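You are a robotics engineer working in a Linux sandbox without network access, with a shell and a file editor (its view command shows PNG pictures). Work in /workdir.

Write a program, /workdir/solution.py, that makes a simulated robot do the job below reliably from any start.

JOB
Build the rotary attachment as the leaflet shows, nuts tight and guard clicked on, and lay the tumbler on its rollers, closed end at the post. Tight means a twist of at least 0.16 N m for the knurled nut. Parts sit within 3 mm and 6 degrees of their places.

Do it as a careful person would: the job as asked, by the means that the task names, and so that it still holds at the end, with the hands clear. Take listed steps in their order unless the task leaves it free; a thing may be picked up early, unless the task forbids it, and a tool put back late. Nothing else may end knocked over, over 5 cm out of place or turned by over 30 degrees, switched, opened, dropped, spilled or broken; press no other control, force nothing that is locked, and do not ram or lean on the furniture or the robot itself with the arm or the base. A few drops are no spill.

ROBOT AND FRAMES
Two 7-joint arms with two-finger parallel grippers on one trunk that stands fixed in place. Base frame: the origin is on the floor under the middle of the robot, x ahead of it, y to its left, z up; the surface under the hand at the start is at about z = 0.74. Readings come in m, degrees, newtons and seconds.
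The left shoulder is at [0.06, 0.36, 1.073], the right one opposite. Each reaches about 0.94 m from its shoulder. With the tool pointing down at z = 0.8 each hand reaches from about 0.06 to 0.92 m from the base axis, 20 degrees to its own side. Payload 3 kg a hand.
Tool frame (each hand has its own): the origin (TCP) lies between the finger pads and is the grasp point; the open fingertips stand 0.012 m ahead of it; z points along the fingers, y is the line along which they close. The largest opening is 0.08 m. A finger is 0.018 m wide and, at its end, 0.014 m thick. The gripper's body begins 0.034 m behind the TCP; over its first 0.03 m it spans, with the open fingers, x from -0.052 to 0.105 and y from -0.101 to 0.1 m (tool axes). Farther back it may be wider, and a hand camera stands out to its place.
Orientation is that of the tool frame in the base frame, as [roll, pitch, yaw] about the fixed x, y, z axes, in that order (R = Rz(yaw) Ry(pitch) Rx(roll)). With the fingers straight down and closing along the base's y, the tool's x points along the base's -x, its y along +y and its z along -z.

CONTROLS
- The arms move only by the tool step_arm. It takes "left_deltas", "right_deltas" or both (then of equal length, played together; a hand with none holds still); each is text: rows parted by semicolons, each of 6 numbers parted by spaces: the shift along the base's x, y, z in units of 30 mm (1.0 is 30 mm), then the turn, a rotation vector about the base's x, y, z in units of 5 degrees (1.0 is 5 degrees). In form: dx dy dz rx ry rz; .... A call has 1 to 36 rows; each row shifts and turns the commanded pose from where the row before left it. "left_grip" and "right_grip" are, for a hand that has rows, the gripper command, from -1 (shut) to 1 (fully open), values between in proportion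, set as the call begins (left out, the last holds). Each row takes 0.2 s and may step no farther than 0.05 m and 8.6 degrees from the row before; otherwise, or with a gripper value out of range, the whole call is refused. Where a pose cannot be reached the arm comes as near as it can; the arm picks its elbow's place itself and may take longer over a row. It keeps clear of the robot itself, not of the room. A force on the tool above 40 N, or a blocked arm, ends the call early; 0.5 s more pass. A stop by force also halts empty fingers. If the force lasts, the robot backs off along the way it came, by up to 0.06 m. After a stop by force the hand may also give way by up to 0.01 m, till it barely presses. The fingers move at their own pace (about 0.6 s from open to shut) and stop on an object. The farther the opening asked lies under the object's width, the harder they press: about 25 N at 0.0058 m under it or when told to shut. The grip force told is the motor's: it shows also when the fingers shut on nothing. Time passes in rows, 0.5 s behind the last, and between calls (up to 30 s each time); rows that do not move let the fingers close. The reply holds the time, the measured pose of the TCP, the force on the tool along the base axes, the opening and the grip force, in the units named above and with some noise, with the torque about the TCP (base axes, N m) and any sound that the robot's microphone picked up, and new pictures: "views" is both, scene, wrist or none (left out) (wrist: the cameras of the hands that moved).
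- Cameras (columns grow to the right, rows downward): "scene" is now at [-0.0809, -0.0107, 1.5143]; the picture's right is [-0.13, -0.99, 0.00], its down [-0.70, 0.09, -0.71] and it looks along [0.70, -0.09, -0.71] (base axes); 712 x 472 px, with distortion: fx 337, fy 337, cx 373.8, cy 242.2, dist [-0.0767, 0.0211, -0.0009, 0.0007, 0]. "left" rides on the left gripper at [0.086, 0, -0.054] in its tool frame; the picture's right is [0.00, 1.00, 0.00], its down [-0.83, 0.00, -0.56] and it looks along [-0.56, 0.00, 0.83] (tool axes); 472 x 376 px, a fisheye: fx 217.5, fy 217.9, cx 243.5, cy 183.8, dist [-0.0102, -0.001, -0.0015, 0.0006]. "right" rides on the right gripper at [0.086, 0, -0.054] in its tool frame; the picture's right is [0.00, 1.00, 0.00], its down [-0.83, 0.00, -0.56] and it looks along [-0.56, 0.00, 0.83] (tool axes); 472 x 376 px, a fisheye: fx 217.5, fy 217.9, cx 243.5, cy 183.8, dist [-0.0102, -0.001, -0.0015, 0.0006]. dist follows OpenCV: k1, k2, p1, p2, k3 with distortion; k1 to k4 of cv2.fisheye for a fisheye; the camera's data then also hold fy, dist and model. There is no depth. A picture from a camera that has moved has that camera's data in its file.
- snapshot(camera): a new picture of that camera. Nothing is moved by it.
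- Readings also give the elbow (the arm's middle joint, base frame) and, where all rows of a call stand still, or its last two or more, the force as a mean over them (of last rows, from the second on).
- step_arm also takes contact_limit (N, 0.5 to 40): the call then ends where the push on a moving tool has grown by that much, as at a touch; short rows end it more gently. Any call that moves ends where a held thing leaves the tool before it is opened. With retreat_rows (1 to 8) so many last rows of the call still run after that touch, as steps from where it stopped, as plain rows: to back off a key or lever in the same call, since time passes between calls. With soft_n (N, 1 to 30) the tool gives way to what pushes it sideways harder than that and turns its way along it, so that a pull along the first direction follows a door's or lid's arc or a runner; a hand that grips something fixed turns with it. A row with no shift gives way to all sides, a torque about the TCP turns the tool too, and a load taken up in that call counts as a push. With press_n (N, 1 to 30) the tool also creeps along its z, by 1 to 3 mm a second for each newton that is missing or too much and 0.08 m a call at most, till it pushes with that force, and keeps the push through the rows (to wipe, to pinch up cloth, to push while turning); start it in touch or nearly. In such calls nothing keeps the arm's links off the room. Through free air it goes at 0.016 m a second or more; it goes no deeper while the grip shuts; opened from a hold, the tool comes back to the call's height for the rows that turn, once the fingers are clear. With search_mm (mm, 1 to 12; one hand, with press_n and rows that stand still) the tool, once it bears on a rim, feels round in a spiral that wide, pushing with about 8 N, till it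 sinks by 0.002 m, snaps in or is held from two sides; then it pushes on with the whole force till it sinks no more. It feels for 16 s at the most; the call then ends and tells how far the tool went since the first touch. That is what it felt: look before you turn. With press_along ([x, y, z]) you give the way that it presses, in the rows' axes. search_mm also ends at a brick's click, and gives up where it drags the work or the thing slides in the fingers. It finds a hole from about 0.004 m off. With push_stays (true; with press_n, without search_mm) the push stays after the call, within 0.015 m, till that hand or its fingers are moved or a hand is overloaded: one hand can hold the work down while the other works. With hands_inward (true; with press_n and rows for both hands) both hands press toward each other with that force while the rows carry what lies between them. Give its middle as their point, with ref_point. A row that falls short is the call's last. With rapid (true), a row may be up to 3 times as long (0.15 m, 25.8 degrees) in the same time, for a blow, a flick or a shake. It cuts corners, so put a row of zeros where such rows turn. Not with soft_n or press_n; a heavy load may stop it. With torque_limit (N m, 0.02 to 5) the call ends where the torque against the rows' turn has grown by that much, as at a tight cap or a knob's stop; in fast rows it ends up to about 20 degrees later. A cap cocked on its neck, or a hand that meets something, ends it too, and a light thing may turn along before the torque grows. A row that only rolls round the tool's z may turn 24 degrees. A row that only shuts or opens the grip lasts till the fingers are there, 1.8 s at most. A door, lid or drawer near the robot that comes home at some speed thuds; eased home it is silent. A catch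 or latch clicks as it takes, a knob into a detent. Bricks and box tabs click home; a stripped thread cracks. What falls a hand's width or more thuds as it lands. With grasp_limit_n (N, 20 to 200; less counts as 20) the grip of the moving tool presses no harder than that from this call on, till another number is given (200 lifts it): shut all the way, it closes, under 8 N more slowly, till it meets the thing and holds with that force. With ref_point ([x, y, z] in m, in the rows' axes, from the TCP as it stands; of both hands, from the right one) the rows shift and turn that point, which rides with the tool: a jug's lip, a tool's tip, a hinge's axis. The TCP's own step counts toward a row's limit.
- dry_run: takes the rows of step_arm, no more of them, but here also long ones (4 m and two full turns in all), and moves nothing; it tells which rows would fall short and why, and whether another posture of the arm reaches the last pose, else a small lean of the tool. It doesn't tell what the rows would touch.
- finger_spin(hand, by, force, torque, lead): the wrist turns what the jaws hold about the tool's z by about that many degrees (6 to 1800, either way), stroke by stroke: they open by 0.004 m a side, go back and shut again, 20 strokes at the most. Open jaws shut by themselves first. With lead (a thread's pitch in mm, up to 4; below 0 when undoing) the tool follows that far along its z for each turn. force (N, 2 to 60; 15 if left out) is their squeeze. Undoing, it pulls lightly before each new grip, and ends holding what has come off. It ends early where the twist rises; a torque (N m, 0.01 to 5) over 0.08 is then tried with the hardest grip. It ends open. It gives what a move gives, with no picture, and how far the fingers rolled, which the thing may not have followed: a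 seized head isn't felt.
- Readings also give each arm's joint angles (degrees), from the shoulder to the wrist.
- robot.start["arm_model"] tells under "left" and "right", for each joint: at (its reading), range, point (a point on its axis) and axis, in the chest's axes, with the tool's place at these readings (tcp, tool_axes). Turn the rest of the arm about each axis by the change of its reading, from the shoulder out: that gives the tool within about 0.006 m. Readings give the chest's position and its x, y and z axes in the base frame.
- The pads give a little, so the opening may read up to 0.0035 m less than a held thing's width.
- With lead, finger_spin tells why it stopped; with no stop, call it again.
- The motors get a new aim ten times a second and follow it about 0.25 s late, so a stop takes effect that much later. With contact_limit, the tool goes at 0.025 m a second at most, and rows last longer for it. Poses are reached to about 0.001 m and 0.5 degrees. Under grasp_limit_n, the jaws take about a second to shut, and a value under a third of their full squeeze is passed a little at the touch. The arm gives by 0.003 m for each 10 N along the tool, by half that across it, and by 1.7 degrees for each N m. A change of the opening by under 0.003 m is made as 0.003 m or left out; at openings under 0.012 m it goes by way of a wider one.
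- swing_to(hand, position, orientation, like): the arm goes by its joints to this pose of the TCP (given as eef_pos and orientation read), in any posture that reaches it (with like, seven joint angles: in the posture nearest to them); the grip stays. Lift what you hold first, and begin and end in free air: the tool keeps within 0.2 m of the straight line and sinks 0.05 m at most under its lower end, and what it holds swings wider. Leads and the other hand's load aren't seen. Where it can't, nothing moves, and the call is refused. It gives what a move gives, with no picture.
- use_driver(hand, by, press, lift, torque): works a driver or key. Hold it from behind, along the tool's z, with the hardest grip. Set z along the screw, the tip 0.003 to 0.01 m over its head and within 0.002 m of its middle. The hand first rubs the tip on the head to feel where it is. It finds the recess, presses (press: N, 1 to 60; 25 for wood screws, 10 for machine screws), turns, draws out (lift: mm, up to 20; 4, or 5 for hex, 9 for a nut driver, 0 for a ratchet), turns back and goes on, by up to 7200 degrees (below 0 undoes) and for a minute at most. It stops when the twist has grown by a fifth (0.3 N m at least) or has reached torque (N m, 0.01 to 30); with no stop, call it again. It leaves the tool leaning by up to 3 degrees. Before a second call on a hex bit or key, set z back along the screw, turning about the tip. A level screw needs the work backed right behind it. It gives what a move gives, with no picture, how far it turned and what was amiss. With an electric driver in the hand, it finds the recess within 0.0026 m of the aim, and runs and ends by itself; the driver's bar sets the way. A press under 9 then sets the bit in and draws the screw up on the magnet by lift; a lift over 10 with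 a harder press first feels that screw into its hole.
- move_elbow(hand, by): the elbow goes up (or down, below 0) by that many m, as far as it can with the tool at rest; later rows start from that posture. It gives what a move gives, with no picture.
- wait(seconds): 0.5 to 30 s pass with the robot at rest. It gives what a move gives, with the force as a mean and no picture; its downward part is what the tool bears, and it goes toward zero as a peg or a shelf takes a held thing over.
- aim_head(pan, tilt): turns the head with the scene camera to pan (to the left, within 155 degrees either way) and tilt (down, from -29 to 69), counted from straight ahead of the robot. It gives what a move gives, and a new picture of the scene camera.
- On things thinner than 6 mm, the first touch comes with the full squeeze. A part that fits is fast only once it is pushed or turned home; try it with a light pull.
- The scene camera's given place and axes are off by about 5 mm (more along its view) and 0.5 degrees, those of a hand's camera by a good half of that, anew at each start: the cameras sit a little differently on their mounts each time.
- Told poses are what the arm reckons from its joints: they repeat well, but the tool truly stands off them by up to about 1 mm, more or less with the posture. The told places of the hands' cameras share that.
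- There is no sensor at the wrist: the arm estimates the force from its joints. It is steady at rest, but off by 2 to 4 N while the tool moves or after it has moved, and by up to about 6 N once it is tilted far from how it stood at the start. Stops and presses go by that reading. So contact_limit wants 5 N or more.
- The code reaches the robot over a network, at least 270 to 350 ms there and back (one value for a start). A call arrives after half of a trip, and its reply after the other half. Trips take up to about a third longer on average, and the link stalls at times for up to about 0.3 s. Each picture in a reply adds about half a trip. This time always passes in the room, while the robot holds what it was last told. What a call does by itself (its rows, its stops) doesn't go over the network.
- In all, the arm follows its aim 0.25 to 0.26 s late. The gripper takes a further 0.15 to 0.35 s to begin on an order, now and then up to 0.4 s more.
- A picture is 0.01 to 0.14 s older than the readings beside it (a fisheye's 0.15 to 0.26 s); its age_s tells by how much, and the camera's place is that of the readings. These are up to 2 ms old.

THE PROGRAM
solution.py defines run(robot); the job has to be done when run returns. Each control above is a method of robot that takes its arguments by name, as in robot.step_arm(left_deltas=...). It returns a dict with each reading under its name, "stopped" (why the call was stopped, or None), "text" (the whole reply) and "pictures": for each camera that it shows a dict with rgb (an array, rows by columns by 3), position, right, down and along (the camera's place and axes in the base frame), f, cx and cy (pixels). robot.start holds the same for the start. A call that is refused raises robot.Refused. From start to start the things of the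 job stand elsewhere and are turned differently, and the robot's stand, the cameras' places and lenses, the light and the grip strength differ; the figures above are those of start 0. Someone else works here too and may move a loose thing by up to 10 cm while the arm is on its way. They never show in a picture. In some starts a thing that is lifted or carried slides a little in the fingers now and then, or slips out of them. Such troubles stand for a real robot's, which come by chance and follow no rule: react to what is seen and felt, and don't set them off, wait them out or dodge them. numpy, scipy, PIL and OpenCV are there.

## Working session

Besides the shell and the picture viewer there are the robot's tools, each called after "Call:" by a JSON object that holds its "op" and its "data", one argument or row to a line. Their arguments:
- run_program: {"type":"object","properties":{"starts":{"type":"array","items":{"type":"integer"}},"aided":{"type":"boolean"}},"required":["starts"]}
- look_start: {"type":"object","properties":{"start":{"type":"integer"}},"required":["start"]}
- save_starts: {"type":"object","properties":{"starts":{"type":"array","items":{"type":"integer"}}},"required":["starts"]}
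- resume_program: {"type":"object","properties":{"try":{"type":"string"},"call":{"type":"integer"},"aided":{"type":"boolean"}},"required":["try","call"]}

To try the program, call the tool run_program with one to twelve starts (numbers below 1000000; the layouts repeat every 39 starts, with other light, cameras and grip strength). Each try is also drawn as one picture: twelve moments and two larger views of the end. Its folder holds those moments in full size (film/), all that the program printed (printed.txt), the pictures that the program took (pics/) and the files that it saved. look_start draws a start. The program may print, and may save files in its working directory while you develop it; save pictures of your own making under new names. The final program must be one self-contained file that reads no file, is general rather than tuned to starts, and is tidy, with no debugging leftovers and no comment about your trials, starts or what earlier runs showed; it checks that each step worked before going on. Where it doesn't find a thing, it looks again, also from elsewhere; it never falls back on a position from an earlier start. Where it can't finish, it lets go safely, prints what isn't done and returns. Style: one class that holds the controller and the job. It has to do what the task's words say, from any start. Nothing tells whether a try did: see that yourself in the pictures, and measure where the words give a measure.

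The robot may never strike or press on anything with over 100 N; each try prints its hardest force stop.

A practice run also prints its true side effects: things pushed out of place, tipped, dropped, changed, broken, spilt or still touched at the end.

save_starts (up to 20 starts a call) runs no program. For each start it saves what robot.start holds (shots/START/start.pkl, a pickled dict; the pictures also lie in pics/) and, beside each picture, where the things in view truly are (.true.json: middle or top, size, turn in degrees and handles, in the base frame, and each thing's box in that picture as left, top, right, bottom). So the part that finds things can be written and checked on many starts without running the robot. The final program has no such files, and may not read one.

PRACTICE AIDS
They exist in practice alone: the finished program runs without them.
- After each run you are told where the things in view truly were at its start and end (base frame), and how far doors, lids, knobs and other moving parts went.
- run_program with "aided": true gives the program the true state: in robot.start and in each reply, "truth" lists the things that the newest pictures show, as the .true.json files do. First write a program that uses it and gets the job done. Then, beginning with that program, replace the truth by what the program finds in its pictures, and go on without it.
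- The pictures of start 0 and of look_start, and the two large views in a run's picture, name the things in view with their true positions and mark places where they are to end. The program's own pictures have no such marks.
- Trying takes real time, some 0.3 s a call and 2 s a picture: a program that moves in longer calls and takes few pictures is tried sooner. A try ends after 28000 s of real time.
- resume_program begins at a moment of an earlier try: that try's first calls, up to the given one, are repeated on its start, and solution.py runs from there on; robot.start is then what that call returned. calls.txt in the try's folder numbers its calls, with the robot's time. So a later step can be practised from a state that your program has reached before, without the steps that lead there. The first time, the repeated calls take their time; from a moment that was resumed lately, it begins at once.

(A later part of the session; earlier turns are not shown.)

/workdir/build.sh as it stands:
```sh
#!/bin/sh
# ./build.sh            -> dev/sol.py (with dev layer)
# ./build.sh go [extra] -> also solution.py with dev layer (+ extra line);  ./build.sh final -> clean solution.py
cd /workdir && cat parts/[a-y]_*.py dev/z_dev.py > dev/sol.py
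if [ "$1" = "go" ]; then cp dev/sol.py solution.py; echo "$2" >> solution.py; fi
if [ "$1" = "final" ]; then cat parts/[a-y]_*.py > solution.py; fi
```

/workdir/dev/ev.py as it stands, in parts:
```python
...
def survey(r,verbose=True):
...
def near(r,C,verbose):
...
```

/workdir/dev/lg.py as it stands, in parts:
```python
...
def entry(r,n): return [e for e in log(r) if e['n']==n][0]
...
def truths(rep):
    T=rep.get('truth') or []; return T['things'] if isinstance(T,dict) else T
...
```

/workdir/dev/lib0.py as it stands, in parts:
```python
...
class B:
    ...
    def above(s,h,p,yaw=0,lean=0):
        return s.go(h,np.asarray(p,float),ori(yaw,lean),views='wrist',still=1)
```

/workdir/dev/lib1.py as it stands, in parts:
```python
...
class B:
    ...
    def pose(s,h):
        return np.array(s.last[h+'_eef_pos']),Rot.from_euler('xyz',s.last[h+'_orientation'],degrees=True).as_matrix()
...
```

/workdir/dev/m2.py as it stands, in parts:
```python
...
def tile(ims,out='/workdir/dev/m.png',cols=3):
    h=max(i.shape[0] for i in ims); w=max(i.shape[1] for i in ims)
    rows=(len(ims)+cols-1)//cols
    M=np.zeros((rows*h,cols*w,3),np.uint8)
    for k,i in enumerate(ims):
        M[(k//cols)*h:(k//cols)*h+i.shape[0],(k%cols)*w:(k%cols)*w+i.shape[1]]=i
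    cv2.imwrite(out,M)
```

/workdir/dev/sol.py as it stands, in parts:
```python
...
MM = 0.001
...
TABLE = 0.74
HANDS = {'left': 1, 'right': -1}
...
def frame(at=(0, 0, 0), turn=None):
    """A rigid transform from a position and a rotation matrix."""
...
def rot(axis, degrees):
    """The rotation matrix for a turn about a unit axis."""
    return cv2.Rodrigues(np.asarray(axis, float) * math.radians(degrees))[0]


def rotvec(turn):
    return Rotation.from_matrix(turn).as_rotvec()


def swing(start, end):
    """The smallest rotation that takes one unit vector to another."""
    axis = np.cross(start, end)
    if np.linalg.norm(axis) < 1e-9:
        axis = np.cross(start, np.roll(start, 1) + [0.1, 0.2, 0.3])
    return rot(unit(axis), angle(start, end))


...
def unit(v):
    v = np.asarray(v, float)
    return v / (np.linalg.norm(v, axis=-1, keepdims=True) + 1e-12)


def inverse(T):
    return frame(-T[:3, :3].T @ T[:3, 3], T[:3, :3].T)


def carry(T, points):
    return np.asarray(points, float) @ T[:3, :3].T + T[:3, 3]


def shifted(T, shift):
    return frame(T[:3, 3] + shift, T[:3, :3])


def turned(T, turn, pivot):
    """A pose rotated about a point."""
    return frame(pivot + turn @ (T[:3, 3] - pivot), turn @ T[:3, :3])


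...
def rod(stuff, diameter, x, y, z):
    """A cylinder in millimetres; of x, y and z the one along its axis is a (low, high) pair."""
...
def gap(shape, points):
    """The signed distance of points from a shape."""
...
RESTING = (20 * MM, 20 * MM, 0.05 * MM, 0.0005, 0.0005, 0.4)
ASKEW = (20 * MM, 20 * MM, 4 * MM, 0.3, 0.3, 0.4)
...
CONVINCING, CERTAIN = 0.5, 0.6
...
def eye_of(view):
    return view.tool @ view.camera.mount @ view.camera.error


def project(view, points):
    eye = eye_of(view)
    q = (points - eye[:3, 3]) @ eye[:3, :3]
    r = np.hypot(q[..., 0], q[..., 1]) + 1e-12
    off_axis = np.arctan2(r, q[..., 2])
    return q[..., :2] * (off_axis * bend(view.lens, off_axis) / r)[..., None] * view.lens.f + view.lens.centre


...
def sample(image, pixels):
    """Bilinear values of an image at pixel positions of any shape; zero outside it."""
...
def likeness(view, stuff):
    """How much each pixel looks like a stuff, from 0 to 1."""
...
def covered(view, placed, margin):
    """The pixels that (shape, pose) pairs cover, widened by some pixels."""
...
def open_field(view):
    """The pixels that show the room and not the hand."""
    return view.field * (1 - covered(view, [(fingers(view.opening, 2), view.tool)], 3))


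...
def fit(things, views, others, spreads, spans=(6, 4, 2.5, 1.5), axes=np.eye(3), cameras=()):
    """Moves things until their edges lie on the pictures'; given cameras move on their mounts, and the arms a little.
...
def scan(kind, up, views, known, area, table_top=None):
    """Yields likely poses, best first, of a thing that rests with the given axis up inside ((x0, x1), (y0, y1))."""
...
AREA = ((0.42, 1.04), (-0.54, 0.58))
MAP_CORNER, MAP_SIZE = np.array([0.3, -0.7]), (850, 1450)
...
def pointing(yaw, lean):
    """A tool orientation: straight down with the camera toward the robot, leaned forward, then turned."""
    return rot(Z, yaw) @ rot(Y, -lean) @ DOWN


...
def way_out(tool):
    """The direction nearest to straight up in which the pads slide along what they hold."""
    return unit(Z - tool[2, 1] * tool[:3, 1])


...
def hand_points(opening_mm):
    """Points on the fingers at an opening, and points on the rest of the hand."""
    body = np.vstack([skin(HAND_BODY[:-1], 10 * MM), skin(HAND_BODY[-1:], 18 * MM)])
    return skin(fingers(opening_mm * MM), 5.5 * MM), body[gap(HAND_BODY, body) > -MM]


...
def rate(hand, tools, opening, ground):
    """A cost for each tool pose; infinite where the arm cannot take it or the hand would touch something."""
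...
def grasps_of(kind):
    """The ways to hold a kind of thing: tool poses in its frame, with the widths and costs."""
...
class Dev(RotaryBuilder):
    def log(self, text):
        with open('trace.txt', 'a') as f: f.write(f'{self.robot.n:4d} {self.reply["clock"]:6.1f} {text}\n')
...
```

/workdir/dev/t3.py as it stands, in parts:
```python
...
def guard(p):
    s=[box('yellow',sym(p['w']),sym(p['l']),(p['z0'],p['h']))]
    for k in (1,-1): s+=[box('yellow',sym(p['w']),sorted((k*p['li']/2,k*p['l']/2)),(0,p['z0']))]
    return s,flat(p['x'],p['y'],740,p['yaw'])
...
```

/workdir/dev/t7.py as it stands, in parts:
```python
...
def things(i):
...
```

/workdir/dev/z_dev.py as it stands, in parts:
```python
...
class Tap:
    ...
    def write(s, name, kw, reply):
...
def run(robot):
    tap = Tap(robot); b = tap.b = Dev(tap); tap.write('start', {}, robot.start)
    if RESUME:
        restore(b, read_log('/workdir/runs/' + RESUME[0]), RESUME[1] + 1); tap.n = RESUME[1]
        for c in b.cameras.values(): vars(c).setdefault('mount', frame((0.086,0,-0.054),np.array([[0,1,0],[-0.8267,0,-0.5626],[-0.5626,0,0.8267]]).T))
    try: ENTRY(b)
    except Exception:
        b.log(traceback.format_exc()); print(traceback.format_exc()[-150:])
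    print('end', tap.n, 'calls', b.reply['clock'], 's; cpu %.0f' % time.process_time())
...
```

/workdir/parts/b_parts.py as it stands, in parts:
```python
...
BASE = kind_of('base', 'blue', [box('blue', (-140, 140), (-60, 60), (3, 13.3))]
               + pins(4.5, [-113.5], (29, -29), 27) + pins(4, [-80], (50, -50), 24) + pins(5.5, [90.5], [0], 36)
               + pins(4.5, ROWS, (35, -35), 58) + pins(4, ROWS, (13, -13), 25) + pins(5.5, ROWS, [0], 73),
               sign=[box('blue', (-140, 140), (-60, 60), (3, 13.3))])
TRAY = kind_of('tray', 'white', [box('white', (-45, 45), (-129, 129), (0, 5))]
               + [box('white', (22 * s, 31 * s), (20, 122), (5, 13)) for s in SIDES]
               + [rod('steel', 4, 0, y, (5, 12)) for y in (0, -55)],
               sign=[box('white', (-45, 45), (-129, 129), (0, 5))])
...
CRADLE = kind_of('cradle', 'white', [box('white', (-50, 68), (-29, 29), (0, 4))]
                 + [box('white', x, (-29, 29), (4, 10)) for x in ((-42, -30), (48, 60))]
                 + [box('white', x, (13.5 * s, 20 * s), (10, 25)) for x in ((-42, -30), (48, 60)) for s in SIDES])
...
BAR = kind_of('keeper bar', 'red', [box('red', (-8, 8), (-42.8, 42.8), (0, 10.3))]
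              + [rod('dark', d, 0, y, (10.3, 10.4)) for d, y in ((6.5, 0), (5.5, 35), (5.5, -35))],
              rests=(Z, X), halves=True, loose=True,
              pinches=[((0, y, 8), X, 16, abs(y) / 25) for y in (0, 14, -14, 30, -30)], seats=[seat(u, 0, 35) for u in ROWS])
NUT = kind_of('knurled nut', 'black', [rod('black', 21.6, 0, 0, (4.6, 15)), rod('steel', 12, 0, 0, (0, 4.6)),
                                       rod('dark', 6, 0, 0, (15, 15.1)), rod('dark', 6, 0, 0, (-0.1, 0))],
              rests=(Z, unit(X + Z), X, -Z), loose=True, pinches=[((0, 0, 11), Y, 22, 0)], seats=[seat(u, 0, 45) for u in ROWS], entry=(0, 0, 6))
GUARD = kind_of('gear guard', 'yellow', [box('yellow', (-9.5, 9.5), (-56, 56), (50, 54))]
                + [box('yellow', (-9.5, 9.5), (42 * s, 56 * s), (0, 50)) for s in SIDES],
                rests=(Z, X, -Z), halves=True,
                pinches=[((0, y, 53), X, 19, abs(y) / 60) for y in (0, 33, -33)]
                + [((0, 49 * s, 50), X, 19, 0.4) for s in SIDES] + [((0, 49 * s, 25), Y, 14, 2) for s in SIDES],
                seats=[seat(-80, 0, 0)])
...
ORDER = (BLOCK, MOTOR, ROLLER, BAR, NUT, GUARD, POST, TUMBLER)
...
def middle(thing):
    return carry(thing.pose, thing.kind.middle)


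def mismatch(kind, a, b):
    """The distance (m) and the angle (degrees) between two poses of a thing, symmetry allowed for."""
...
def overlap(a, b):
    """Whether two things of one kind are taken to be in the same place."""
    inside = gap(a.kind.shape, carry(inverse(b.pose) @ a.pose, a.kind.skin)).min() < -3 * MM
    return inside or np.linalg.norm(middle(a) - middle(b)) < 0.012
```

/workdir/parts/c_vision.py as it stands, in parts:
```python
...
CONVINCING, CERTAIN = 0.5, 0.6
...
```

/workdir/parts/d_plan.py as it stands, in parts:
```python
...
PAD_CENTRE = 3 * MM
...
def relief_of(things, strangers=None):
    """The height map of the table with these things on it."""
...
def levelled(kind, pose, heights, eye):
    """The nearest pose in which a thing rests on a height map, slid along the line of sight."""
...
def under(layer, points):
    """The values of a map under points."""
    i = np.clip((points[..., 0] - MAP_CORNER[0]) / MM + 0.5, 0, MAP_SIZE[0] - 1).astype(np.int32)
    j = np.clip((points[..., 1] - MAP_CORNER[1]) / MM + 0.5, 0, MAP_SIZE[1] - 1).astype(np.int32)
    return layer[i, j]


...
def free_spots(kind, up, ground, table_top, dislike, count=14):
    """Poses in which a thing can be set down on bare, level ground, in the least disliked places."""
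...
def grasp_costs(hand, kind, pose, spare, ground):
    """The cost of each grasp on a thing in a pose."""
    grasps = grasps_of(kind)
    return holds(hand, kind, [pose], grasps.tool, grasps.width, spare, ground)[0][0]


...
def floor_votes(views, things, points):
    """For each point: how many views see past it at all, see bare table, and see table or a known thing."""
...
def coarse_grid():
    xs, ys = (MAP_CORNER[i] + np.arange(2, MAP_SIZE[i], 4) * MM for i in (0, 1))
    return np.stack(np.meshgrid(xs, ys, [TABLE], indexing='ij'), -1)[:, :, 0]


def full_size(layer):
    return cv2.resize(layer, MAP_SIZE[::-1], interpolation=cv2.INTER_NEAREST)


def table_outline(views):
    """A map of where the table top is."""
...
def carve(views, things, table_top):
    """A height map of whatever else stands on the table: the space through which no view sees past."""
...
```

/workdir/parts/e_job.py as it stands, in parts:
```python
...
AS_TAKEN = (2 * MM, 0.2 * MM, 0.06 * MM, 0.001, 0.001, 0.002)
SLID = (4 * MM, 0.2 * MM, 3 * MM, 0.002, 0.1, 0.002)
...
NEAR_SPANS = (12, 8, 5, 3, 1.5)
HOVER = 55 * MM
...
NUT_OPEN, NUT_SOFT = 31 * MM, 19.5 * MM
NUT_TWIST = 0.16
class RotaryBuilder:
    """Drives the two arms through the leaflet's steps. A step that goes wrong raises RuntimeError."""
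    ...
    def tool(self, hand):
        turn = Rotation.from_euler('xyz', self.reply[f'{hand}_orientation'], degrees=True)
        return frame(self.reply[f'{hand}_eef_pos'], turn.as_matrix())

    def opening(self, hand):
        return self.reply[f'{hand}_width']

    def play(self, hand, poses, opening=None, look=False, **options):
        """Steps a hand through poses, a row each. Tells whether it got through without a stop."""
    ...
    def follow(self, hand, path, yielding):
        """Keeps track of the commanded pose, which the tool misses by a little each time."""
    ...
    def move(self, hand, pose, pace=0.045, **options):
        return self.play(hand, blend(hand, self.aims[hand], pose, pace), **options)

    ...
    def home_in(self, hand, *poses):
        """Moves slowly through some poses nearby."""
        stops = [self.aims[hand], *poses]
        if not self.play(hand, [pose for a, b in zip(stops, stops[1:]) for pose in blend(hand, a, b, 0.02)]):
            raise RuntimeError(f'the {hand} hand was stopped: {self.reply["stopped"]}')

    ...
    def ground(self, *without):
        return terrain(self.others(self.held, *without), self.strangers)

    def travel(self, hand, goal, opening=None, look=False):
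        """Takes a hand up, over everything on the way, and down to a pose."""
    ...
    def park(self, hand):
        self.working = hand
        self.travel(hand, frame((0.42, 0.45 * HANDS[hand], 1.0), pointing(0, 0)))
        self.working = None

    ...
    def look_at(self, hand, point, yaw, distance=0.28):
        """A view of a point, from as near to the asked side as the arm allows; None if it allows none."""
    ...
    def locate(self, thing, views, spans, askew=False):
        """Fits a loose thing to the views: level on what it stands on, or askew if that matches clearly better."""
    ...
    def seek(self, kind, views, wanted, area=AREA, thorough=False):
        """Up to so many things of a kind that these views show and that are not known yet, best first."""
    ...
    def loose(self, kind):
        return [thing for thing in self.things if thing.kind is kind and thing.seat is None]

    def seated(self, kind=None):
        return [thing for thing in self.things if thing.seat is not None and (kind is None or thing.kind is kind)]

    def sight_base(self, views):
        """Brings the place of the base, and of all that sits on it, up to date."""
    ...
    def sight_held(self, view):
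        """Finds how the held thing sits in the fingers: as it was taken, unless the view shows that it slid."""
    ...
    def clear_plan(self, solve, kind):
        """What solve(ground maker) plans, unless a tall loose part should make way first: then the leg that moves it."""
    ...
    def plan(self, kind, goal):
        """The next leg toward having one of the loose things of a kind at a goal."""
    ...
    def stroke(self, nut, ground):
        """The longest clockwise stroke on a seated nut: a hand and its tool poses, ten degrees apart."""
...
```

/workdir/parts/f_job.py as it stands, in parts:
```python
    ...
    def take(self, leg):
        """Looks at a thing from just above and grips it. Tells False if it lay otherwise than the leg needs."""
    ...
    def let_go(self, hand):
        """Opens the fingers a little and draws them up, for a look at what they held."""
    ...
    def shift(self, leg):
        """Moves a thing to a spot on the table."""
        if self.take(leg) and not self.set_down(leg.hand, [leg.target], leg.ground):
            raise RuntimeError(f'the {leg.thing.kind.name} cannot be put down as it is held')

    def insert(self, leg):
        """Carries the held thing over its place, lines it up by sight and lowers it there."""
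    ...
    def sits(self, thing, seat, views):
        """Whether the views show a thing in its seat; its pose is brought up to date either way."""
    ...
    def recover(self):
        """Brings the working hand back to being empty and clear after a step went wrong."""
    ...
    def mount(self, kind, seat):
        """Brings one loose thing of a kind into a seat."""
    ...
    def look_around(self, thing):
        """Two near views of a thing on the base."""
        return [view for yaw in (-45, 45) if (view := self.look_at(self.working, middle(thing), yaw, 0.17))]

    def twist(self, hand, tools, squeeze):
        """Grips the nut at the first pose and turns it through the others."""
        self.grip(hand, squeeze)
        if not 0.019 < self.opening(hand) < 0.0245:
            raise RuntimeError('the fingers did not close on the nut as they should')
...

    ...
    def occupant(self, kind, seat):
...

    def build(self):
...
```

```bash
cd /workdir; cat > dev/ed.py <<'E'
# tiny edit helper:  with Ed('parts/x.py') as R: R(old,new)
class Ed:
    def __init__(s,p): s.p='/workdir/'+p; s.t=open(s.p).read()
    def __enter__(s): return s
    def __call__(s,a,b,n=1):
        assert s.t.count(a)==n,(s.t.count(a),a); s.t=s.t.replace(a,b)
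    def between(s,a,z,b):
        i=s.t.index(a); j=s.t.index(z,i+1) if z else len(s.t); s.t=s.t[:i]+b+s.t[j:]
    def __exit__(s,e,*_):
        if e is None: open(s.p,'w').write(s.t)
E
cd dev; python - <<'E'
from ed import Ed
with Ed('parts/b_parts.py') as R:
    R("[rod('steel', 4, 0, y, (5, 12)) for y in (0, -55)]","[rod('steel', 4, 0, y, (5, top)) for y, top in ((0, 12), (-55, 12), (-105, 22))]")
    R("for turn in kind.turns))\n\n\n\n","for turn in kind.turns))\n\n\n")
with Ed('parts/d_plan.py') as R:
    R.between("def levelled(","def under(",'''def levelled(kind, pose):
    """The nearest pose in which a thing has one of its resting sides down."""
    up = pose[2, :3]
    if kind.round and abs(up[2]) < 0.7:
        rest = unit(up * [1, 1, 0])
    else:
        rest = np.eye(3)[np.abs(up).argmax()] * np.sign(up[np.abs(up).argmax()])
    return turned(pose, swing(pose[:3, :3] @ rest, Z), carry(pose, kind.middle))


def settled(kind, pose, heights, eye):
    """A pose slid along the line of sight until the thing bears on a height map."""
    points = carry(pose, kind.skin)
    floor = np.min([under(heights, points + 2 * MM * side) for side in (X, -X, Y, -Y)], 0)
    rises = floor - points[:, 2]
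    rise = rises[rises < 12 * MM].max(initial=TABLE - points[:, 2].min())
    sight = carry(pose, kind.middle) - eye
    return shifted(pose, rise * sight / sight[2])


''')
    R("(tilt < 8 + 4 * ground.slack)","(tilt < (35 if ground.slack and not kind.round else 8 + 4 * ground.slack))")
    R.between("def floor_votes(","def coarse_grid(",'''def floor_votes(views, things, points):
    """For each point: how many views see past it at all, and how many see table, table or bench, or anything known."""
    votes = np.zeros(points.shape[:-1] + (4,), int)
    for view in views:
        if view.floor is None or view.floor[0] != len(things):
            table = likeness(view, 'table') > 0.4
            floor = table | (likeness(view, 'bench') > 0.4)
            plain = np.maximum(floor | (likeness(view, 'yellow') > 0.3), covered(view, [(t.kind.shape, t.pose) for t in things], 3))
            view.floor = len(things), np.dstack([open_field(view), table, floor, plain]).astype(np.float32)
        seen = sample(view.floor[1], project(view, points)) > 0.5
        votes += seen & seen[..., :1] & (np.linalg.norm(points - eye_of(view)[:3, 3], axis=-1, keepdims=True) < 0.55)
    return votes


''')
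    R.between("def table_outline(","def carve(",'''def table_outlines(views):
    """Two maps: where things can safely be put on the robot's own table, and where any table top is."""
    votes, maps = floor_votes(views, [], coarse_grid()), []
    for bare, rim in ((votes[..., 1], 11), (votes[..., 2], 3)):
        bare = cv2.morphologyEx((bare > 0.6 * votes[..., 0]).astype(np.uint8), cv2.MORPH_OPEN, np.ones((5, 5)))
        top = np.zeros(bare.shape, np.uint8)
        cv2.fillConvexPoly(top, cv2.convexHull(cv2.findNonZero(bare)), 1)
        maps.append(full_size(cv2.erode(top, np.ones((rim, rim)))) > 0)
    return maps


''')
    R("(votes[..., 2] == 0)","(votes[..., 3] == 0)")
    R("(above[:, 2] == 0)","(above[:, 3] == 0)")
with Ed('parts/e_job.py') as R:
    R("""        self.table_top = None
""","""        self.desk = self.table_top = None
""")
    R("""        self.held = None

    def note""","""        self.held = None
        self.setbacks = 0
        self.chance = np.random.default_rng(0)

    def note""")
    R("self.table_top = table_outline(views)","self.desk, self.table_top = table_outlines(views)")
    R("free_spots(kind, up, ground, self.table_top, dislike)","free_spots(kind, up, ground, self.desk, dislike)")
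    R("ground, self.table_top, dislike, 24)","ground, self.desk, dislike, 24)")
    R.between("    def locate(","    def seek(",'''    def locate(self, thing, views, spans, askew=True):
        """Fits a loose thing to the views: level on what it stands on, or askew if that matches clearly better."""
        kind, others = thing.kind, self.others(thing)
        heights, eye = relief_of(others), np.mean([eye_of(view)[:3, 3] for view in views], 0)
        free = Record(kind=kind, pose=thing.pose, quality=0)
        if askew or kind.loose:
            fit([free], views, others, [ASKEW], spans)
        best = Record(kind=kind, pose=settled(kind, levelled(kind, free.pose), heights, eye) if kind.seats else free.pose)
        fit([best], views, others, [RESTING], spans)
        distance, turn = mismatch(kind, best.pose, free.pose)
        if free.quality > best.quality + 0.04 and (distance > 5 * MM or turn > 4):
            best, bearing = free, settled(kind, free.pose, heights, eye)
            if abs(bearing[2, 3] - free.pose[2, 3]) < 5 * MM:
                best.pose = bearing
        thing.pose, thing.quality, thing.support = best.pose, best.quality, best.support

    def believable(self, thing, views):
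        """Whether a find is well inside two of the views, and not inside some known thing."""
        seen = sum(sample(open_field(view), project(view, middle(thing))) > 0.5 for view in views)
        rivals = [other for other in self.things if other.kind.seats and thing.kind.seats]
        return thing.quality > CONVINCING and seen > 1 and not any(overlap(thing, other) for other in rivals)

''')
    R("if best.quality > CONVINCING and not any(overlap(best, other) for other in self.loose(kind) + self.seated(kind)):","if self.believable(best, views):")
    R.between("    def sight_held(","    # Planning",'''    def sight_held(self, view):
        """Finds how the held thing sits in the fingers: as it was taken, unless the view shows that it slid."""
        thing, best = self.held, Record(merit=-1)
        axes, pads, taken = view.tool[:3, :3] @ thing.axes, carry(view.tool, PAD_CENTRE * Z), view.tool @ thing.taken
        pinched = Record(shape=thing.kind.shape, middle=carry(inverse(taken), pads))
        slides = itertools.product(((SLID, 0.04), (SHOVED, 0.09)), (0, 12, -12, 25, -25), (2 * MM, 7 * MM, 12 * MM))
        for (spreads, doubt), turn, down in [((AS_TAKEN, 0), 0, 0), *slides]:
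            guess = Record(kind=pinched, pose=shifted(turned(taken, rot(axes[:, 1], turn), pads), -down * axes[:, 2]))
            fit([guess], [view], self.others(thing), [spreads], NEAR_SPANS, axes)
            across, _, up = (middle(guess) - pads) @ axes / MM
            guess.merit = guess.quality - doubt - min(0.1, 0.01 * across ** 2) - np.clip(0.05 * (up - 0.5), 0, 0.1)
            best = max(best, guess, key=lambda option: option.merit)
            if best.merit > 0.7 and down:
                break
        thing.quality = best.quality
        if best.quality < 0.8 * CONVINCING:
            raise RuntimeError(f'the {thing.kind.name} is not seen clearly in the fingers')
        thing.pose, thing.in_hand = best.pose, inverse(view.tool) @ best.pose

''')
    R("SLID = (4 * MM, 0.2 * MM, 3 * MM, 0.002, 0.1, 0.002)","SLID = (0.06 * MM, 0.2 * MM, 3 * MM, 0.002, 0.1, 0.002)\nSHOVED = (4 * MM, 0.2 * MM, 3 * MM, 0.002, 0.1, 0.002)")
    R("""        picks = {hand: grasp_costs(hand, kind, thing.pose, ground.spare, ground) for hand in HANDS}
""","""        picks = {hand: grasp_costs(hand, kind, thing.pose, ground.spare, ground) for hand in HANDS}
        picks = {hand: costs + self.setbacks * self.chance.random(len(costs)) for hand, costs in picks.items()}
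""")
with Ed('parts/b_parts.py') as R:
    R.between("def overlap(",None,'''def overlap(a, b):
    """Whether two things would be in the same place."""
    inside = gap(b.kind.shape, carry(inverse(b.pose) @ a.pose, a.kind.skin)).min() < -4 * MM
    return inside or (a.kind is b.kind and np.linalg.norm(middle(a) - middle(b)) < 0.012)


''')
with Ed('parts/f_job.py') as R:
    R("thing.in_hand, thing.width, thing.home = shifted(inverse(grip), slack), width, thing.pose","thing.in_hand = thing.taken = shifted(inverse(grip), slack)\n        thing.width, thing.home = width, thing.pose")
    R("ground, self.table_top, near)","ground, self.desk, near)")
with Ed('dev/z_dev.py') as R:
    R("('robot', 'reply', 'strangers', 'table_top')","('robot', 'reply', 'strangers', 'table_top', 'desk')")
    R("pickle.dumps((b.strangers, b.table_top))","pickle.dumps((b.strangers, b.table_top, b.desk))")
    R("if maps: b.strangers, b.table_top = pickle.loads(zlib.decompress(maps[-1]))","if maps: m = pickle.loads(zlib.decompress(maps[-1])); b.strangers, b.table_top, b.desk = m[0], m[1], m[-1]\n    if b.held and not hasattr(b.held, 'taken'): b.held.taken = b.held.in_hand")
with Ed('dev/u4.py') as R:
    R("/MM)]=True\n","/MM)]=True; b.desk=b.table_top\n")
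E
cd ..; ./build.sh; cd dev; timeout 580 python ev.py n 016_start0 016_start2 > o1.txt 2>&1 & cd /workdir/dev; timeout 580 python ev.py n 016_start4 016_start5 > o2.txt 2>&1; wait; cat o1.txt o2.txt | cut -c1-700
```

```text
016_start0 13s [array([-3.5 , -2.83,  2.46, -3.06, -8.02, -0.07]), array([-3.35,  1.58, -0.63,  2.23,  1.15, -2.21])]
   base q0.79 [ 0.8 -0.3  0.1]; leaflet q0.73 ; tray q0.59 ; roller q0.79 [-0.  -1.9 -0.4]; roller q0.72 [-0.  -0.3 -0.3]; tumbler q0.62 [ 0.5 -0.8  0.1]; motor q0.80 [0.9 0.8 0.1]; guard q0.79 [-0.  -1.3  0. ]; post q0.78 [-0.  -0.4 -0.3]; block q0.73 [0.7 0.4 0.1]; block q0.71 [1.3 1.6 0.1]; block q0.71 [0.4 0.9 0.1]; block q0.69 [0.6 1.5 0.1]; nut q0.76 [-0.1 -0.3 -0.7]
   MISSING ['keeper bar', 'knurled nut']
   pick 18 mean [ 0.9  -0.36 -0.04] sd [0.59 0.61 0.18]
   held 16 mean [ 1.34 -0.07 -0.47] sd [2.38 0.56 0.97]
   rel 16 mean [ 0.93  0.28 -0.43] sd [2.31 0.61 0.89]
   base 16 mean [ 0.26 -0.38  0.04] sd [0.66 0.49 0.27]
016_start2 14s [array([-0.85, -2.95, -2.3 , -2.78,  1.63,  2.4 ]), array([-3.99, -1.5 , -3.54,  0.96,  4.61, -7.11])]
   base q0.80 [-0.4 -0.3 -0. ]; leaflet q0.81 ; tray q0.59 ; roller q0.74 [-0.9 -2.3 -0.1]; roller q0.70 [-0.8 -0.7  0.1]; tumbler q0.53 [-1.   0.   0.1]; motor q0.76 [-1.2  0.3  0.1]; guard q0.76 [-1.3 -1.5 -0. ]; post q0.80 [-1.1 -0.9 -0.3]; block q0.77 [-0.6  0.7  0.1]; block q0.74 [-0.4 -0.   0.1]; block q0.72 [-0.1  0.4  0.1]; block q0.71 [-0.7  0.9  0.1]; nut q0.58 [-2.2 -0.3 -1.3]; nut q0.53 [ -41.4 -249.3    0.8]
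   MISSING ['keeper bar']
   pick 16 mean [ 0.81 -0.03 -0.11] sd [0.76 0.46 0.22]
   held 14 mean [0.28 0.12 0.08] sd [1.18 0.5  0.62]
   rel 14 mean [-0.67 -0.04  0.14] sd [1.04 0.48 0.69]
   base 14 mean [-1.05  0.21 -0.1 ] sd [0.66 0.63 0.33]
016_start4 12s [array([-1.87,  1.29,  1.02, -0.02,  3.38, -3.69]), array([ 1.99,  0.76, -5.23,  3.83,  3.56,  0.75])]
   base q0.78 [ 0.9 -0.5 -0. ]; leaflet q0.53 ; tray q0.59 ; roller q0.75 [-0.  -3.1 -0.2]; roller q0.70 [-0.1 -1.4  0.3]; tumbler q0.60 [ 0.3 -0.7  0.1]; motor q0.65 [1.5 1.9 0.1]; guard q0.80 [-0.1 -1.5  0. ]; post q0.81 [-0.3 -1.2 -0.3]; block q0.72 [-0.5 -0.4  0.1]; block q0.69 [-0.4  0.4  0.1]; block q0.68 [0.2 0.9 0.1]; block q0.63 [-0.8  1.4  0.1]
   MISSING ['keeper bar', 'knurled nut']
71 the motor is not seen clearly in the fingers
   pick 17 mean [ 0.04 -0.04 -0.41] sd [0.35 0.42 0.31]
   held 5 mean [  8.73  -4.4  -20.19] sd [18.28  9.04 40.11]
   rel 5 mean [  7.88  -2.56 -19.37] sd [19.15  5.97 40.54]
   base 5 mean [ 0.36 -1.38  1.03] sd [2.46 2.46 0.33]
016_start5 13s [array([ 2.25, -1.12, -0.25, -0.81, -2.24,  1.22]), array([ 1.46, -0.01, -4.55, -0.12, -2.13, -2.69])]
   base q0.81 [-0.4 -0.5 -0.1]; leaflet q0.75 ; tray q0.62 ; roller q0.81 [-1.  -2.4  0.1]; roller q0.79 [-0.9 -0.8  0.2]; tumbler q0.65 [-0.1 -1.   0.1]; motor q0.79 [-0.1  1.   0.1]; guard q0.81 [-0.2 -1.3  0. ]; post q0.81 [-1.2 -0.9 -0.3]; block q0.78 [-0.7  0.4  0.1]; block q0.78 [-1.1  0.3  0.1]; block q0.74 [-0.8  1.4  0.1]; block q0.71 [-0.6  0.7  0.1]; nut q0.85 [-1.4 -0.3  0.1]
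   MISSING ['keeper bar', 'knurled nut']
   pick 14 mean [ 0.75 -0.02 -0.37] sd [0.45 0.35 1.01]
   held 13 mean [ 0.45 -0.18 -0.05] sd [0.43 0.28 0.35]
   rel 13 mean [-0.84  0.04  0.37] sd [0.59 0.48 0.59]
   base 13 mean [-1.12  0.22  0.37] sd [0.45 0.84 0.46]
```

```bash
cd /workdir/dev; python - <<'E'
from ev import *
b=survey('016_start0',False); V=b.V
for kind in (BAR,NUT):
  for g in itertools.islice(scan(kind,Z,V,b.things,AREA,b.table_top),3):
    t=Record(kind=kind,pose=g,seat=None); b.locate(t,V,(10,6,4),False); print(say(t)); b.locate(t,V,(4,2.5,1.5),False); print(say(t),b.believable(t,V),[o.kind.name for o in b.things if o.kind.seats and overlap(t,o)])
print([ (u['name'],u['centre']) for u in truths(log('016_start0')[0]['reply']) if 'bar' in u['name'] or 'nut' in u['name']])
cv2.imwrite('m.png',(b.desk*100+b.table_top*100+(b.strangers>TABLE+.001)*55).astype(np.uint8)[::-2,::-2])
E
```

```text
keeper bar    [ 761.3 -533.4  745.2] yaw   69.9 tilt   0.0 q 0.13 n 134
keeper bar    [ 760.4 -533.2  745.2] yaw   70.1 tilt   0.0 q 0.14 n 133 False []
knurled nut   [770.2 564.5 747.6] yaw    0.2 tilt   0.0 q 0.43 n 36
knurled nut   [769.2 560.9 748.4] yaw    0.6 tilt   9.1 q 0.51 n 36 False []
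knurled nut   [1048.1  139.   747.6] yaw    0.3 tilt   0.0 q 0.28 n 41
knurled nut   [1052.3  141.   747.6] yaw    0.6 tilt   0.0 q 0.35 n 41 False []
knurled nut   [692.1 564.8 747.6] yaw    0.0 tilt   0.0 q 0.48 n 51
knurled nut   [692.3 564.3 747.6] yaw    0.1 tilt   0.0 q 0.54 n 50 False []
[('keeper bar', [0.595, 0.1, 0.758]), ('keeper bar', [0.592, 0.036, 0.758]), ('knurled nut', [0.554, -0.023, 0.752]), ('knurled nut', [0.532, -0.092, 0.751])]
```

View /workdir/dev/m.png

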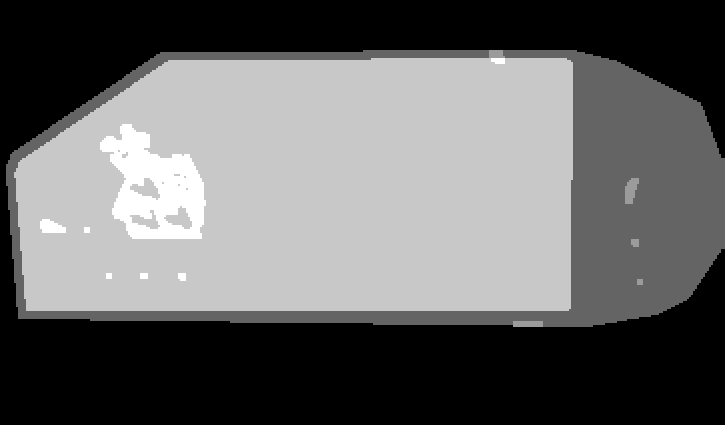

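```bash
cd /workdir/dev; python - <<'E'
from ed import Ed
with Ed('parts/c_vision.py') as R:
    R("for t in known if middle(t)[2] > TABLE + 0.01 and t.kind is not BASE], 1)","for t in known if t.kind not in (BASE, TRAY, CRADLE)], 1)")
with Ed('parts/e_job.py') as R:
    R("""            self.follow(hand, path,""","""            self.heard += str(self.reply.get('heard') or '')
            self.follow(hand, path,""")
    R("""        self.setbacks = 0
""","""        self.heard = ''
        self.setbacks = 0
""")
    R.between("    def hunt(","    def survey(",'''    def look_around(self, thing):
        """Two near views of a thing, from different sides."""
        point = middle(thing)
        return [view for yaw in (-45, 45) if (view := self.look_at(self.hand_for(point[1]), point, yaw, 0.18))]

    def hand_for(self, y):
        return 'left' if y > 0.1 or (y > -0.1 and self.working == 'left') else 'right'

    def hunt(self, kind, near):
        """Looks for one more thing of a kind: from several sides around a point, then all over the table."""
        around = np.clip([(near[i] - 0.18, near[i] + 0.18) for i in (0, 1)], *np.transpose(AREA)[..., None])
        rounds = [(around, [(near[0], near[1], yaw) for yaw in (0, 70, -70)])]
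        for y in sorted((-0.25, 0.05, 0.35), key=lambda y: abs(y - near[1])):
            rounds.append((AREA, [(x, y, yaw) for x, yaw in ((0.6, 45), (0.85, 0), (0.7, -45))]))
        for area, stops in rounds:
            views = []
            for x, y, yaw in stops:
                views += filter(None, [self.look_at(self.hand_for(y), np.array([x, y, TABLE]), yaw)])
                for thing in self.seek(kind, views, 2, area, thorough=True) if len(views) > 1 else ():
                    if thing.quality > CERTAIN or yaw < 0:
                        self.things.append(thing)
                        self.locate(thing, self.look_around(thing) or views, NEAR_SPANS)
                        if thing.quality > CONVINCING:
                            cell = (middle(thing)[1::-1] - MAP_CORNER[::-1]) / MM
                            cv2.circle(self.strangers, cell.astype(int).tolist(), int(kind.radius / MM) + 15, TABLE, -1)
                            return thing
                        self.things.pop()
        raise RuntimeError(f'no {kind.name} was found')

''')
    R.between("    def stroke(",None,'''    def stroke(self, nut, ground):
        """The best clockwise stroke on a seated nut, long and with a deep grip: a hand and its tool poses, ten degrees apart."""
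        grasps, options = grasps_of(NUT), []
        for hand, (grip, cost) in itertools.product(HANDS, zip(grasps.tool, grasps.cost)):
            if grip[2, 2] < -0.75:
                tools = np.array([frame(nut.pose[:3, 3], rot(Z, -yaw)) @ grip for yaw in range(0, 720, 10)])
                able = np.tile(np.isfinite(rate(hand, tools[:36], NUT_OPEN, ground)), 2)
                first, count = max(((i, np.argmin(np.r_[able[i:i + 28], False])) for i in range(36)), key=lambda run: run[1])
                cost = 2 * cost + (25 / (count - 1) if count > 3 else np.inf) + 6 * (1 + grip[2, 2]) + 0.3 * (hand != self.working)
                options.append(Record(cost=cost, hand=hand, tools=list(tools[first:first + count]), width=0.022, thing=nut))
        return min(options, key=lambda option: option.cost)

''')
with Ed('parts/f_job.py') as R:
    R("""        self.travel(hand, shifted(tool, HOVER * way_out(tool)), opening, look=True)
""","""        lowest = carry(tool, np.vstack(hand_points(round(opening / MM))))[:, 2].min()
        hover = max(HOVER, carry(thing.pose, kind.skin)[:, 2].max() + 0.01 - lowest)
        self.travel(hand, shifted(tool, hover * way_out(tool)), opening, look=True)
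""")
    R("""        if thing.quality < CONVINCING or distance""","""        if thing.quality < CONVINCING or distance""")
    R("self.move(hand, shifted(tool, 0.6 * HOVER * way_out(tool)), 0.02)","self.home_in(hand, shifted(tool, (hover - 0.02) * way_out(tool)))")
    R.between("    def look_around(","    def occupant(",'''    def twist(self, hand, nut, squeeze, degrees, step, lead=0.0, **options):
        """Grips the nut, turns it clockwise, lets go and turns the hand back. Tells whether the turn was made in full."""
        def turn(start, degrees, step, rise):
            shares = np.linspace(0, 1, math.ceil(abs(degrees) / step) + 2)[1:]
            return [shifted(turned(start, rot(Z, degrees * share), nut.pose[:3, 3]), rise * share * Z) for share in shares]

        start = self.aims[hand]
        quick = 22 if start[2, 2] < -0.99 else 11
        self.grip(hand, squeeze)
        if not 0.019 < self.opening(hand) < 0.0245:
            raise RuntimeError('the fingers did not close on the nut as they should')
        free = self.play(hand, turn(start, -degrees, min(step, quick), -lead), rapid=step > 8, **options)
        if self.opening(hand) < 0.019:
            raise RuntimeError('the fingers slid off the nut')
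        self.grip(hand, NUT_OPEN)
        made = np.clip(-math.degrees(rotvec(rot(Z, degrees / 2) @ self.aims[hand][:3, :3] @ start[:3, :3].T)[2]) + degrees / 2, 0, degrees)
        way_back = turn(start, -made, quick, 0)[-2::-1] + [start]
        if not self.play(hand, [shifted(pose, -lead * made / degrees * Z) for pose in way_back], rapid=True):
            raise RuntimeError(f'the {hand} hand was stopped over the nut: {self.reply["stopped"]}')
        return free

    def tighten(self, nut):
        """Runs a nut down its stud, pulls it up with the hardest grip and tries whether it resists the twist asked for."""
        while (stroke := self.clear_plan(lambda ground: self.stroke(nut, ground(nut)), NUT)).thing is not nut:
            self.shift(stroke)
        hand, sweep = stroke.hand, 10 * (len(stroke.tools) - 1)
        seated = inverse(nut.pose) @ stroke.tools[0]
        self.travel(hand, shifted(stroke.tools[0], 0.04 * Z), NUT_OPEN, look=True)
        self.sight_base([self.view(hand)])
        start = shifted(nut.pose @ seated, nut.thread * Z)
        self.home_in(hand, shifted(start, 0.015 * Z))
        self.move(hand, start, 0.005, contact_limit=9)
        for _ in range(math.ceil(10 * 360 / sweep)):
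            lead = min(nut.thread, sweep / 360 * NUT_PITCH)
            nut.thread -= lead
            if nut.thread > 0.4 * MM:
                self.twist(hand, nut, NUT_SOFT, sweep, 22, lead)
            elif not self.twist(hand, nut, 0, sweep, 11, lead, torque_limit=1.2 * NUT_TWIST):
                break
        for _ in range(4):
            for _ in range(math.ceil(100 / sweep)):
                self.twist(hand, nut, 0, min(sweep, 100), 8)
            if tight_now := not self.twist(hand, nut, 0, min(sweep, 50), 4, torque_limit=1.2 * NUT_TWIST):
                break
        if not (self.sits(nut, nut.seat, [self.let_go(hand)]) or self.sits(nut, nut.seat, self.look_around(nut))):
            raise RuntimeError('the nut is not down on its bar')
        if not tight_now:
            raise RuntimeError('the nut does not come tight')

    def click(self, guard):
        """Presses the guard down with shut fingers until it is heard to take."""
        top, ground = carry(guard.pose, (0, 0, 54 * MM)), self.ground()
        tips = hand_points(0)[0]
        tips = tips[tips[:, 2] > 0.011]
        turns = [pointing(yaw, lean) for yaw in range(0, 360, 15) for lean in (0, 10, 20, 30)]
        lowest = [(spots := tips @ R.T)[spots[:, 2] < spots[:, 2].min() + 0.5 * MM].mean(0) for R in turns]
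        tools = np.array([frame(top + 4 * MM * Z - low, R) for R, low in zip(turns, lowest)])
        costs = {hand: rate(hand, tools, 0, ground) + 8 * (1 + tools[:, 2, 2]) + 0.3 * (hand != self.working) for hand in HANDS}
        hand = min(HANDS, key=lambda hand: costs[hand].min())
        if np.isinf(costs[hand].min()):
            raise RuntimeError('no hand can press the guard')
        tool = tools[costs[hand].argmin()]
        self.travel(hand, shifted(tool, 0.01 * Z), 0)
        self.grip(hand, 0)
        self.home_in(hand, tool)
        self.move(hand, shifted(tool, -(0.022 + 0.004 * self.setbacks) * Z), 0.002, contact_limit=23 + 3 * self.setbacks)
        self.move(hand, shifted(self.tool(hand), HOVER * Z), 0.02)
        self.play(hand, [self.aims[hand]], 0.05, look=True)
        if not (self.sits(guard, guard.seat, [self.view(hand)]) or self.sits(guard, guard.seat, self.look_around(guard))):
            raise RuntimeError('the guard is not in its place')
        if 'snap' not in self.heard and 'click' not in self.heard:
            raise RuntimeError('the guard did not click')

    def fasten(self, thing):
        """Makes a nut tight or the guard fast; other parts hold as they are."""
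        for self.setbacks in range(4):
            try:
                if thing.kind is NUT:
                    self.tighten(thing)
                if thing.kind is GUARD:
                    self.click(thing)
                thing.fast = True
                return
            except RuntimeError as trouble:
                self.note(trouble)
                self.recover()
        self.note(f'the {thing.kind.name} could not be made fast')

''')
    R.between("    def mount(","    def twist(",'''    def mount(self, kind, seat):
        """Brings one loose thing of a kind into a seat."""
        self.setbacks = 0
        for _ in range(16):
            try:
                leg = self.plan(kind, self.base.pose @ shifted(seat, kind.entry * (kind is NUT)))
                if not leg.final:
                    self.shift(leg)
                elif self.take(leg):
                    thing, leg.target, self.heard = self.held, self.base.pose @ seat, ''
                    place = self.insert(leg)
                    start = shifted(place, kind.entry * (kind is NUT))
                    if self.sits(thing, start, [self.let_go(leg.hand)]) or self.sits(thing, start, self.look_around(thing)):
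                        thing.seat, thing.fast, thing.thread = place, False, kind.entry[2]
                        return thing
                    self.note(f'the {kind.name} does not sit in its place')
                    self.things = self.others(thing)
                    self.hunt(kind, middle(thing))
            except RuntimeError as trouble:
                self.note(trouble)
                self.setbacks += 1
                if self.setbacks > 6:
                    break
                self.recover()
        raise RuntimeError(f'the {kind.name} could not be mounted')

''')
    R.between("    def build(",None,'''    def build(self):
        if self.strangers is None:
            self.survey()
        for kind in ORDER:
            for seat in sorted(kind.seats, key=lambda seat: (seat[0, 3] > 0, -(self.base.pose @ seat)[0, 3])):
                thing = self.occupant(kind, seat) or self.mount(kind, seat)
                if not thing.fast:
                    self.fasten(thing)
                self.note(f'{kind.name}: done')
        self.park(self.working)


def run(robot):
    RotaryBuilder(robot).build()
''')
with Ed('parts/e_job.py') as R:
    R("THREAD = NUT.entry[2]\n","NUT_PITCH = 1 * MM\n")
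E
cd ..; ./build.sh; cd dev; timeout 580 python ev.py n 016_start0 016_start2 > o1.txt 2>&1 & cd /workdir/dev; timeout 580 python ev.py n 016_start4 016_start5 > o2.txt 2>&1; wait; cat o1.txt o2.txt | cut -c1-700 | grep -v "^016"
```

```text
   base q0.79 [ 0.8 -0.3  0.1]; leaflet q0.73 ; tray q0.70 ; roller q0.79 [-0.  -1.9 -0.4]; roller q0.72 [-0.  -0.3 -0.3]; tumbler q0.62 [ 0.5 -0.8  0.1]; motor q0.80 [0.9 0.8 0.1]; guard q0.79 [-0.  -1.3  0. ]; bar q0.84 [0.4 0.3 0.2]; bar q0.84 [0.2 0.5 0.2]; post q0.78 [-0.  -0.4 -0.3]; block q0.73 [0.7 0.4 0.1]; block q0.72 [1.3 1.6 0.1]; block q0.71 [0.4 0.9 0.1]; block q0.69 [0.6 1.5 0.1]; nut q0.82 [0.5 0.3 0.1]; nut q0.76 [-0.1 -0.3 -0.7]
   MISSING []
   pick 18 mean [ 0.89 -0.36 -0.04] sd [0.59 0.61 0.18]
   held 16 mean [ 1.34 -0.08 -0.47] sd [2.38 0.56 0.97]
   rel 16 mean [ 0.93  0.28 -0.43] sd [2.31 0.61 0.89]
   base 16 mean [ 0.26 -0.37  0.04] sd [0.66 0.49 0.27]
   base q0.80 [-0.4 -0.3 -0. ]; leaflet q0.81 ; tray q0.67 ; roller q0.74 [-0.9 -2.3 -0.1]; roller q0.70 [-0.8 -0.7  0.1]; tumbler q0.53 [-1.   0.   0.1]; motor q0.76 [-1.2  0.3  0.1]; guard q0.76 [-1.3 -1.5 -0. ]; bar q0.83 [-1.  -0.1  0.2]; bar q0.81 [-1.  -0.1  0.2]; post q0.81 [-1.1 -0.9 -0.3]; block q0.78 [-0.6  0.7  0.1]; block q0.74 [-0.4 -0.   0.1]; block q0.72 [-0.2  0.4  0.1]; block q0.71 [-0.7  0.9  0.1]; nut q0.78 [-0.6  0.1  0.1]; nut q0.76 [-0.4 -0.3 -0.8]
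   MISSING []
   pick 16 mean [ 0.81 -0.03 -0.11] sd [0.77 0.46 0.22]
   held 14 mean [0.27 0.12 0.07] sd [1.18 0.5  0.61]
   rel 14 mean [-0.67 -0.05  0.14] sd [1.04 0.48 0.69]
   base 14 mean [-1.05  0.22 -0.1 ] sd [0.66 0.63 0.33]
   base q0.78 [ 0.9 -0.5 -0. ]; leaflet q0.53 ; tray q0.68 ; roller q0.75 [-0.  -3.1 -0.2]; roller q0.70 [-0.1 -1.4  0.3]; tumbler q0.60 [ 0.3 -0.7  0.1]; motor q0.66 [1.5 1.9 0.1]; guard q0.80 [-0.1 -1.6  0. ]; bar q0.80 [0.2 0.1 0.2]; bar q0.77 [-0.1 -0.   0.2]; post q0.82 [-0.2 -1.1 -0.3]; block q0.72 [-0.5 -0.4  0.1]; block q0.69 [-0.4  0.4  0.1]; block q0.68 [0.2 0.9 0.1]; block q0.64 [-0.8  1.4  0.1]; nut q0.77 [-0.5 -1.1  0.1]; nut q0.75 [ 0.6 -1.   0.1]
   MISSING []
71 the motor is not seen clearly in the fingers
   pick 17 mean [ 0.04 -0.05 -0.41] sd [0.35 0.42 0.31]
   held 5 mean [  8.72  -4.4  -20.19] sd [18.29  9.04 40.11]
   rel 5 mean [  7.87  -2.57 -19.37] sd [19.16  6.   40.55]
   base 5 mean [ 0.35 -1.37  1.03] sd [2.44 2.44 0.32]
   base q0.81 [-0.4 -0.5 -0.1]; leaflet q0.75 ; tray q0.70 ; roller q0.81 [-1.  -2.4  0.1]; roller q0.79 [-0.9 -0.8  0.2]; tumbler q0.65 [-0.1 -1.   0.1]; motor q0.79 [-0.1  1.   0.1]; guard q0.81 [-0.2 -1.3  0. ]; bar q0.90 [-0.8 -0.4  0.2]; bar q0.83 [-0.8 -0.1  0.2]; post q0.81 [-1.2 -0.9 -0.3]; block q0.78 [-0.7  0.4  0.1]; block q0.78 [-1.1  0.3  0.1]; block q0.74 [-0.8  1.4  0.1]; block q0.71 [-0.6  0.7  0.1]; nut q0.85 [-1.4 -0.3  0.1]; nut q0.84 [-0.4 -0.7  0.1]
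   MISSING []
   pick 14 mean [ 0.73 -0.02 -0.37] sd [0.45 0.35 1.01]
   held 13 mean [ 0.44 -0.18 -0.05] sd [0.45 0.28 0.35]
   rel 13 mean [-0.86  0.04  0.37] sd [0.58 0.48 0.59]
   base 13 mean [-1.12  0.22  0.37] sd [0.46 0.84 0.46]
```

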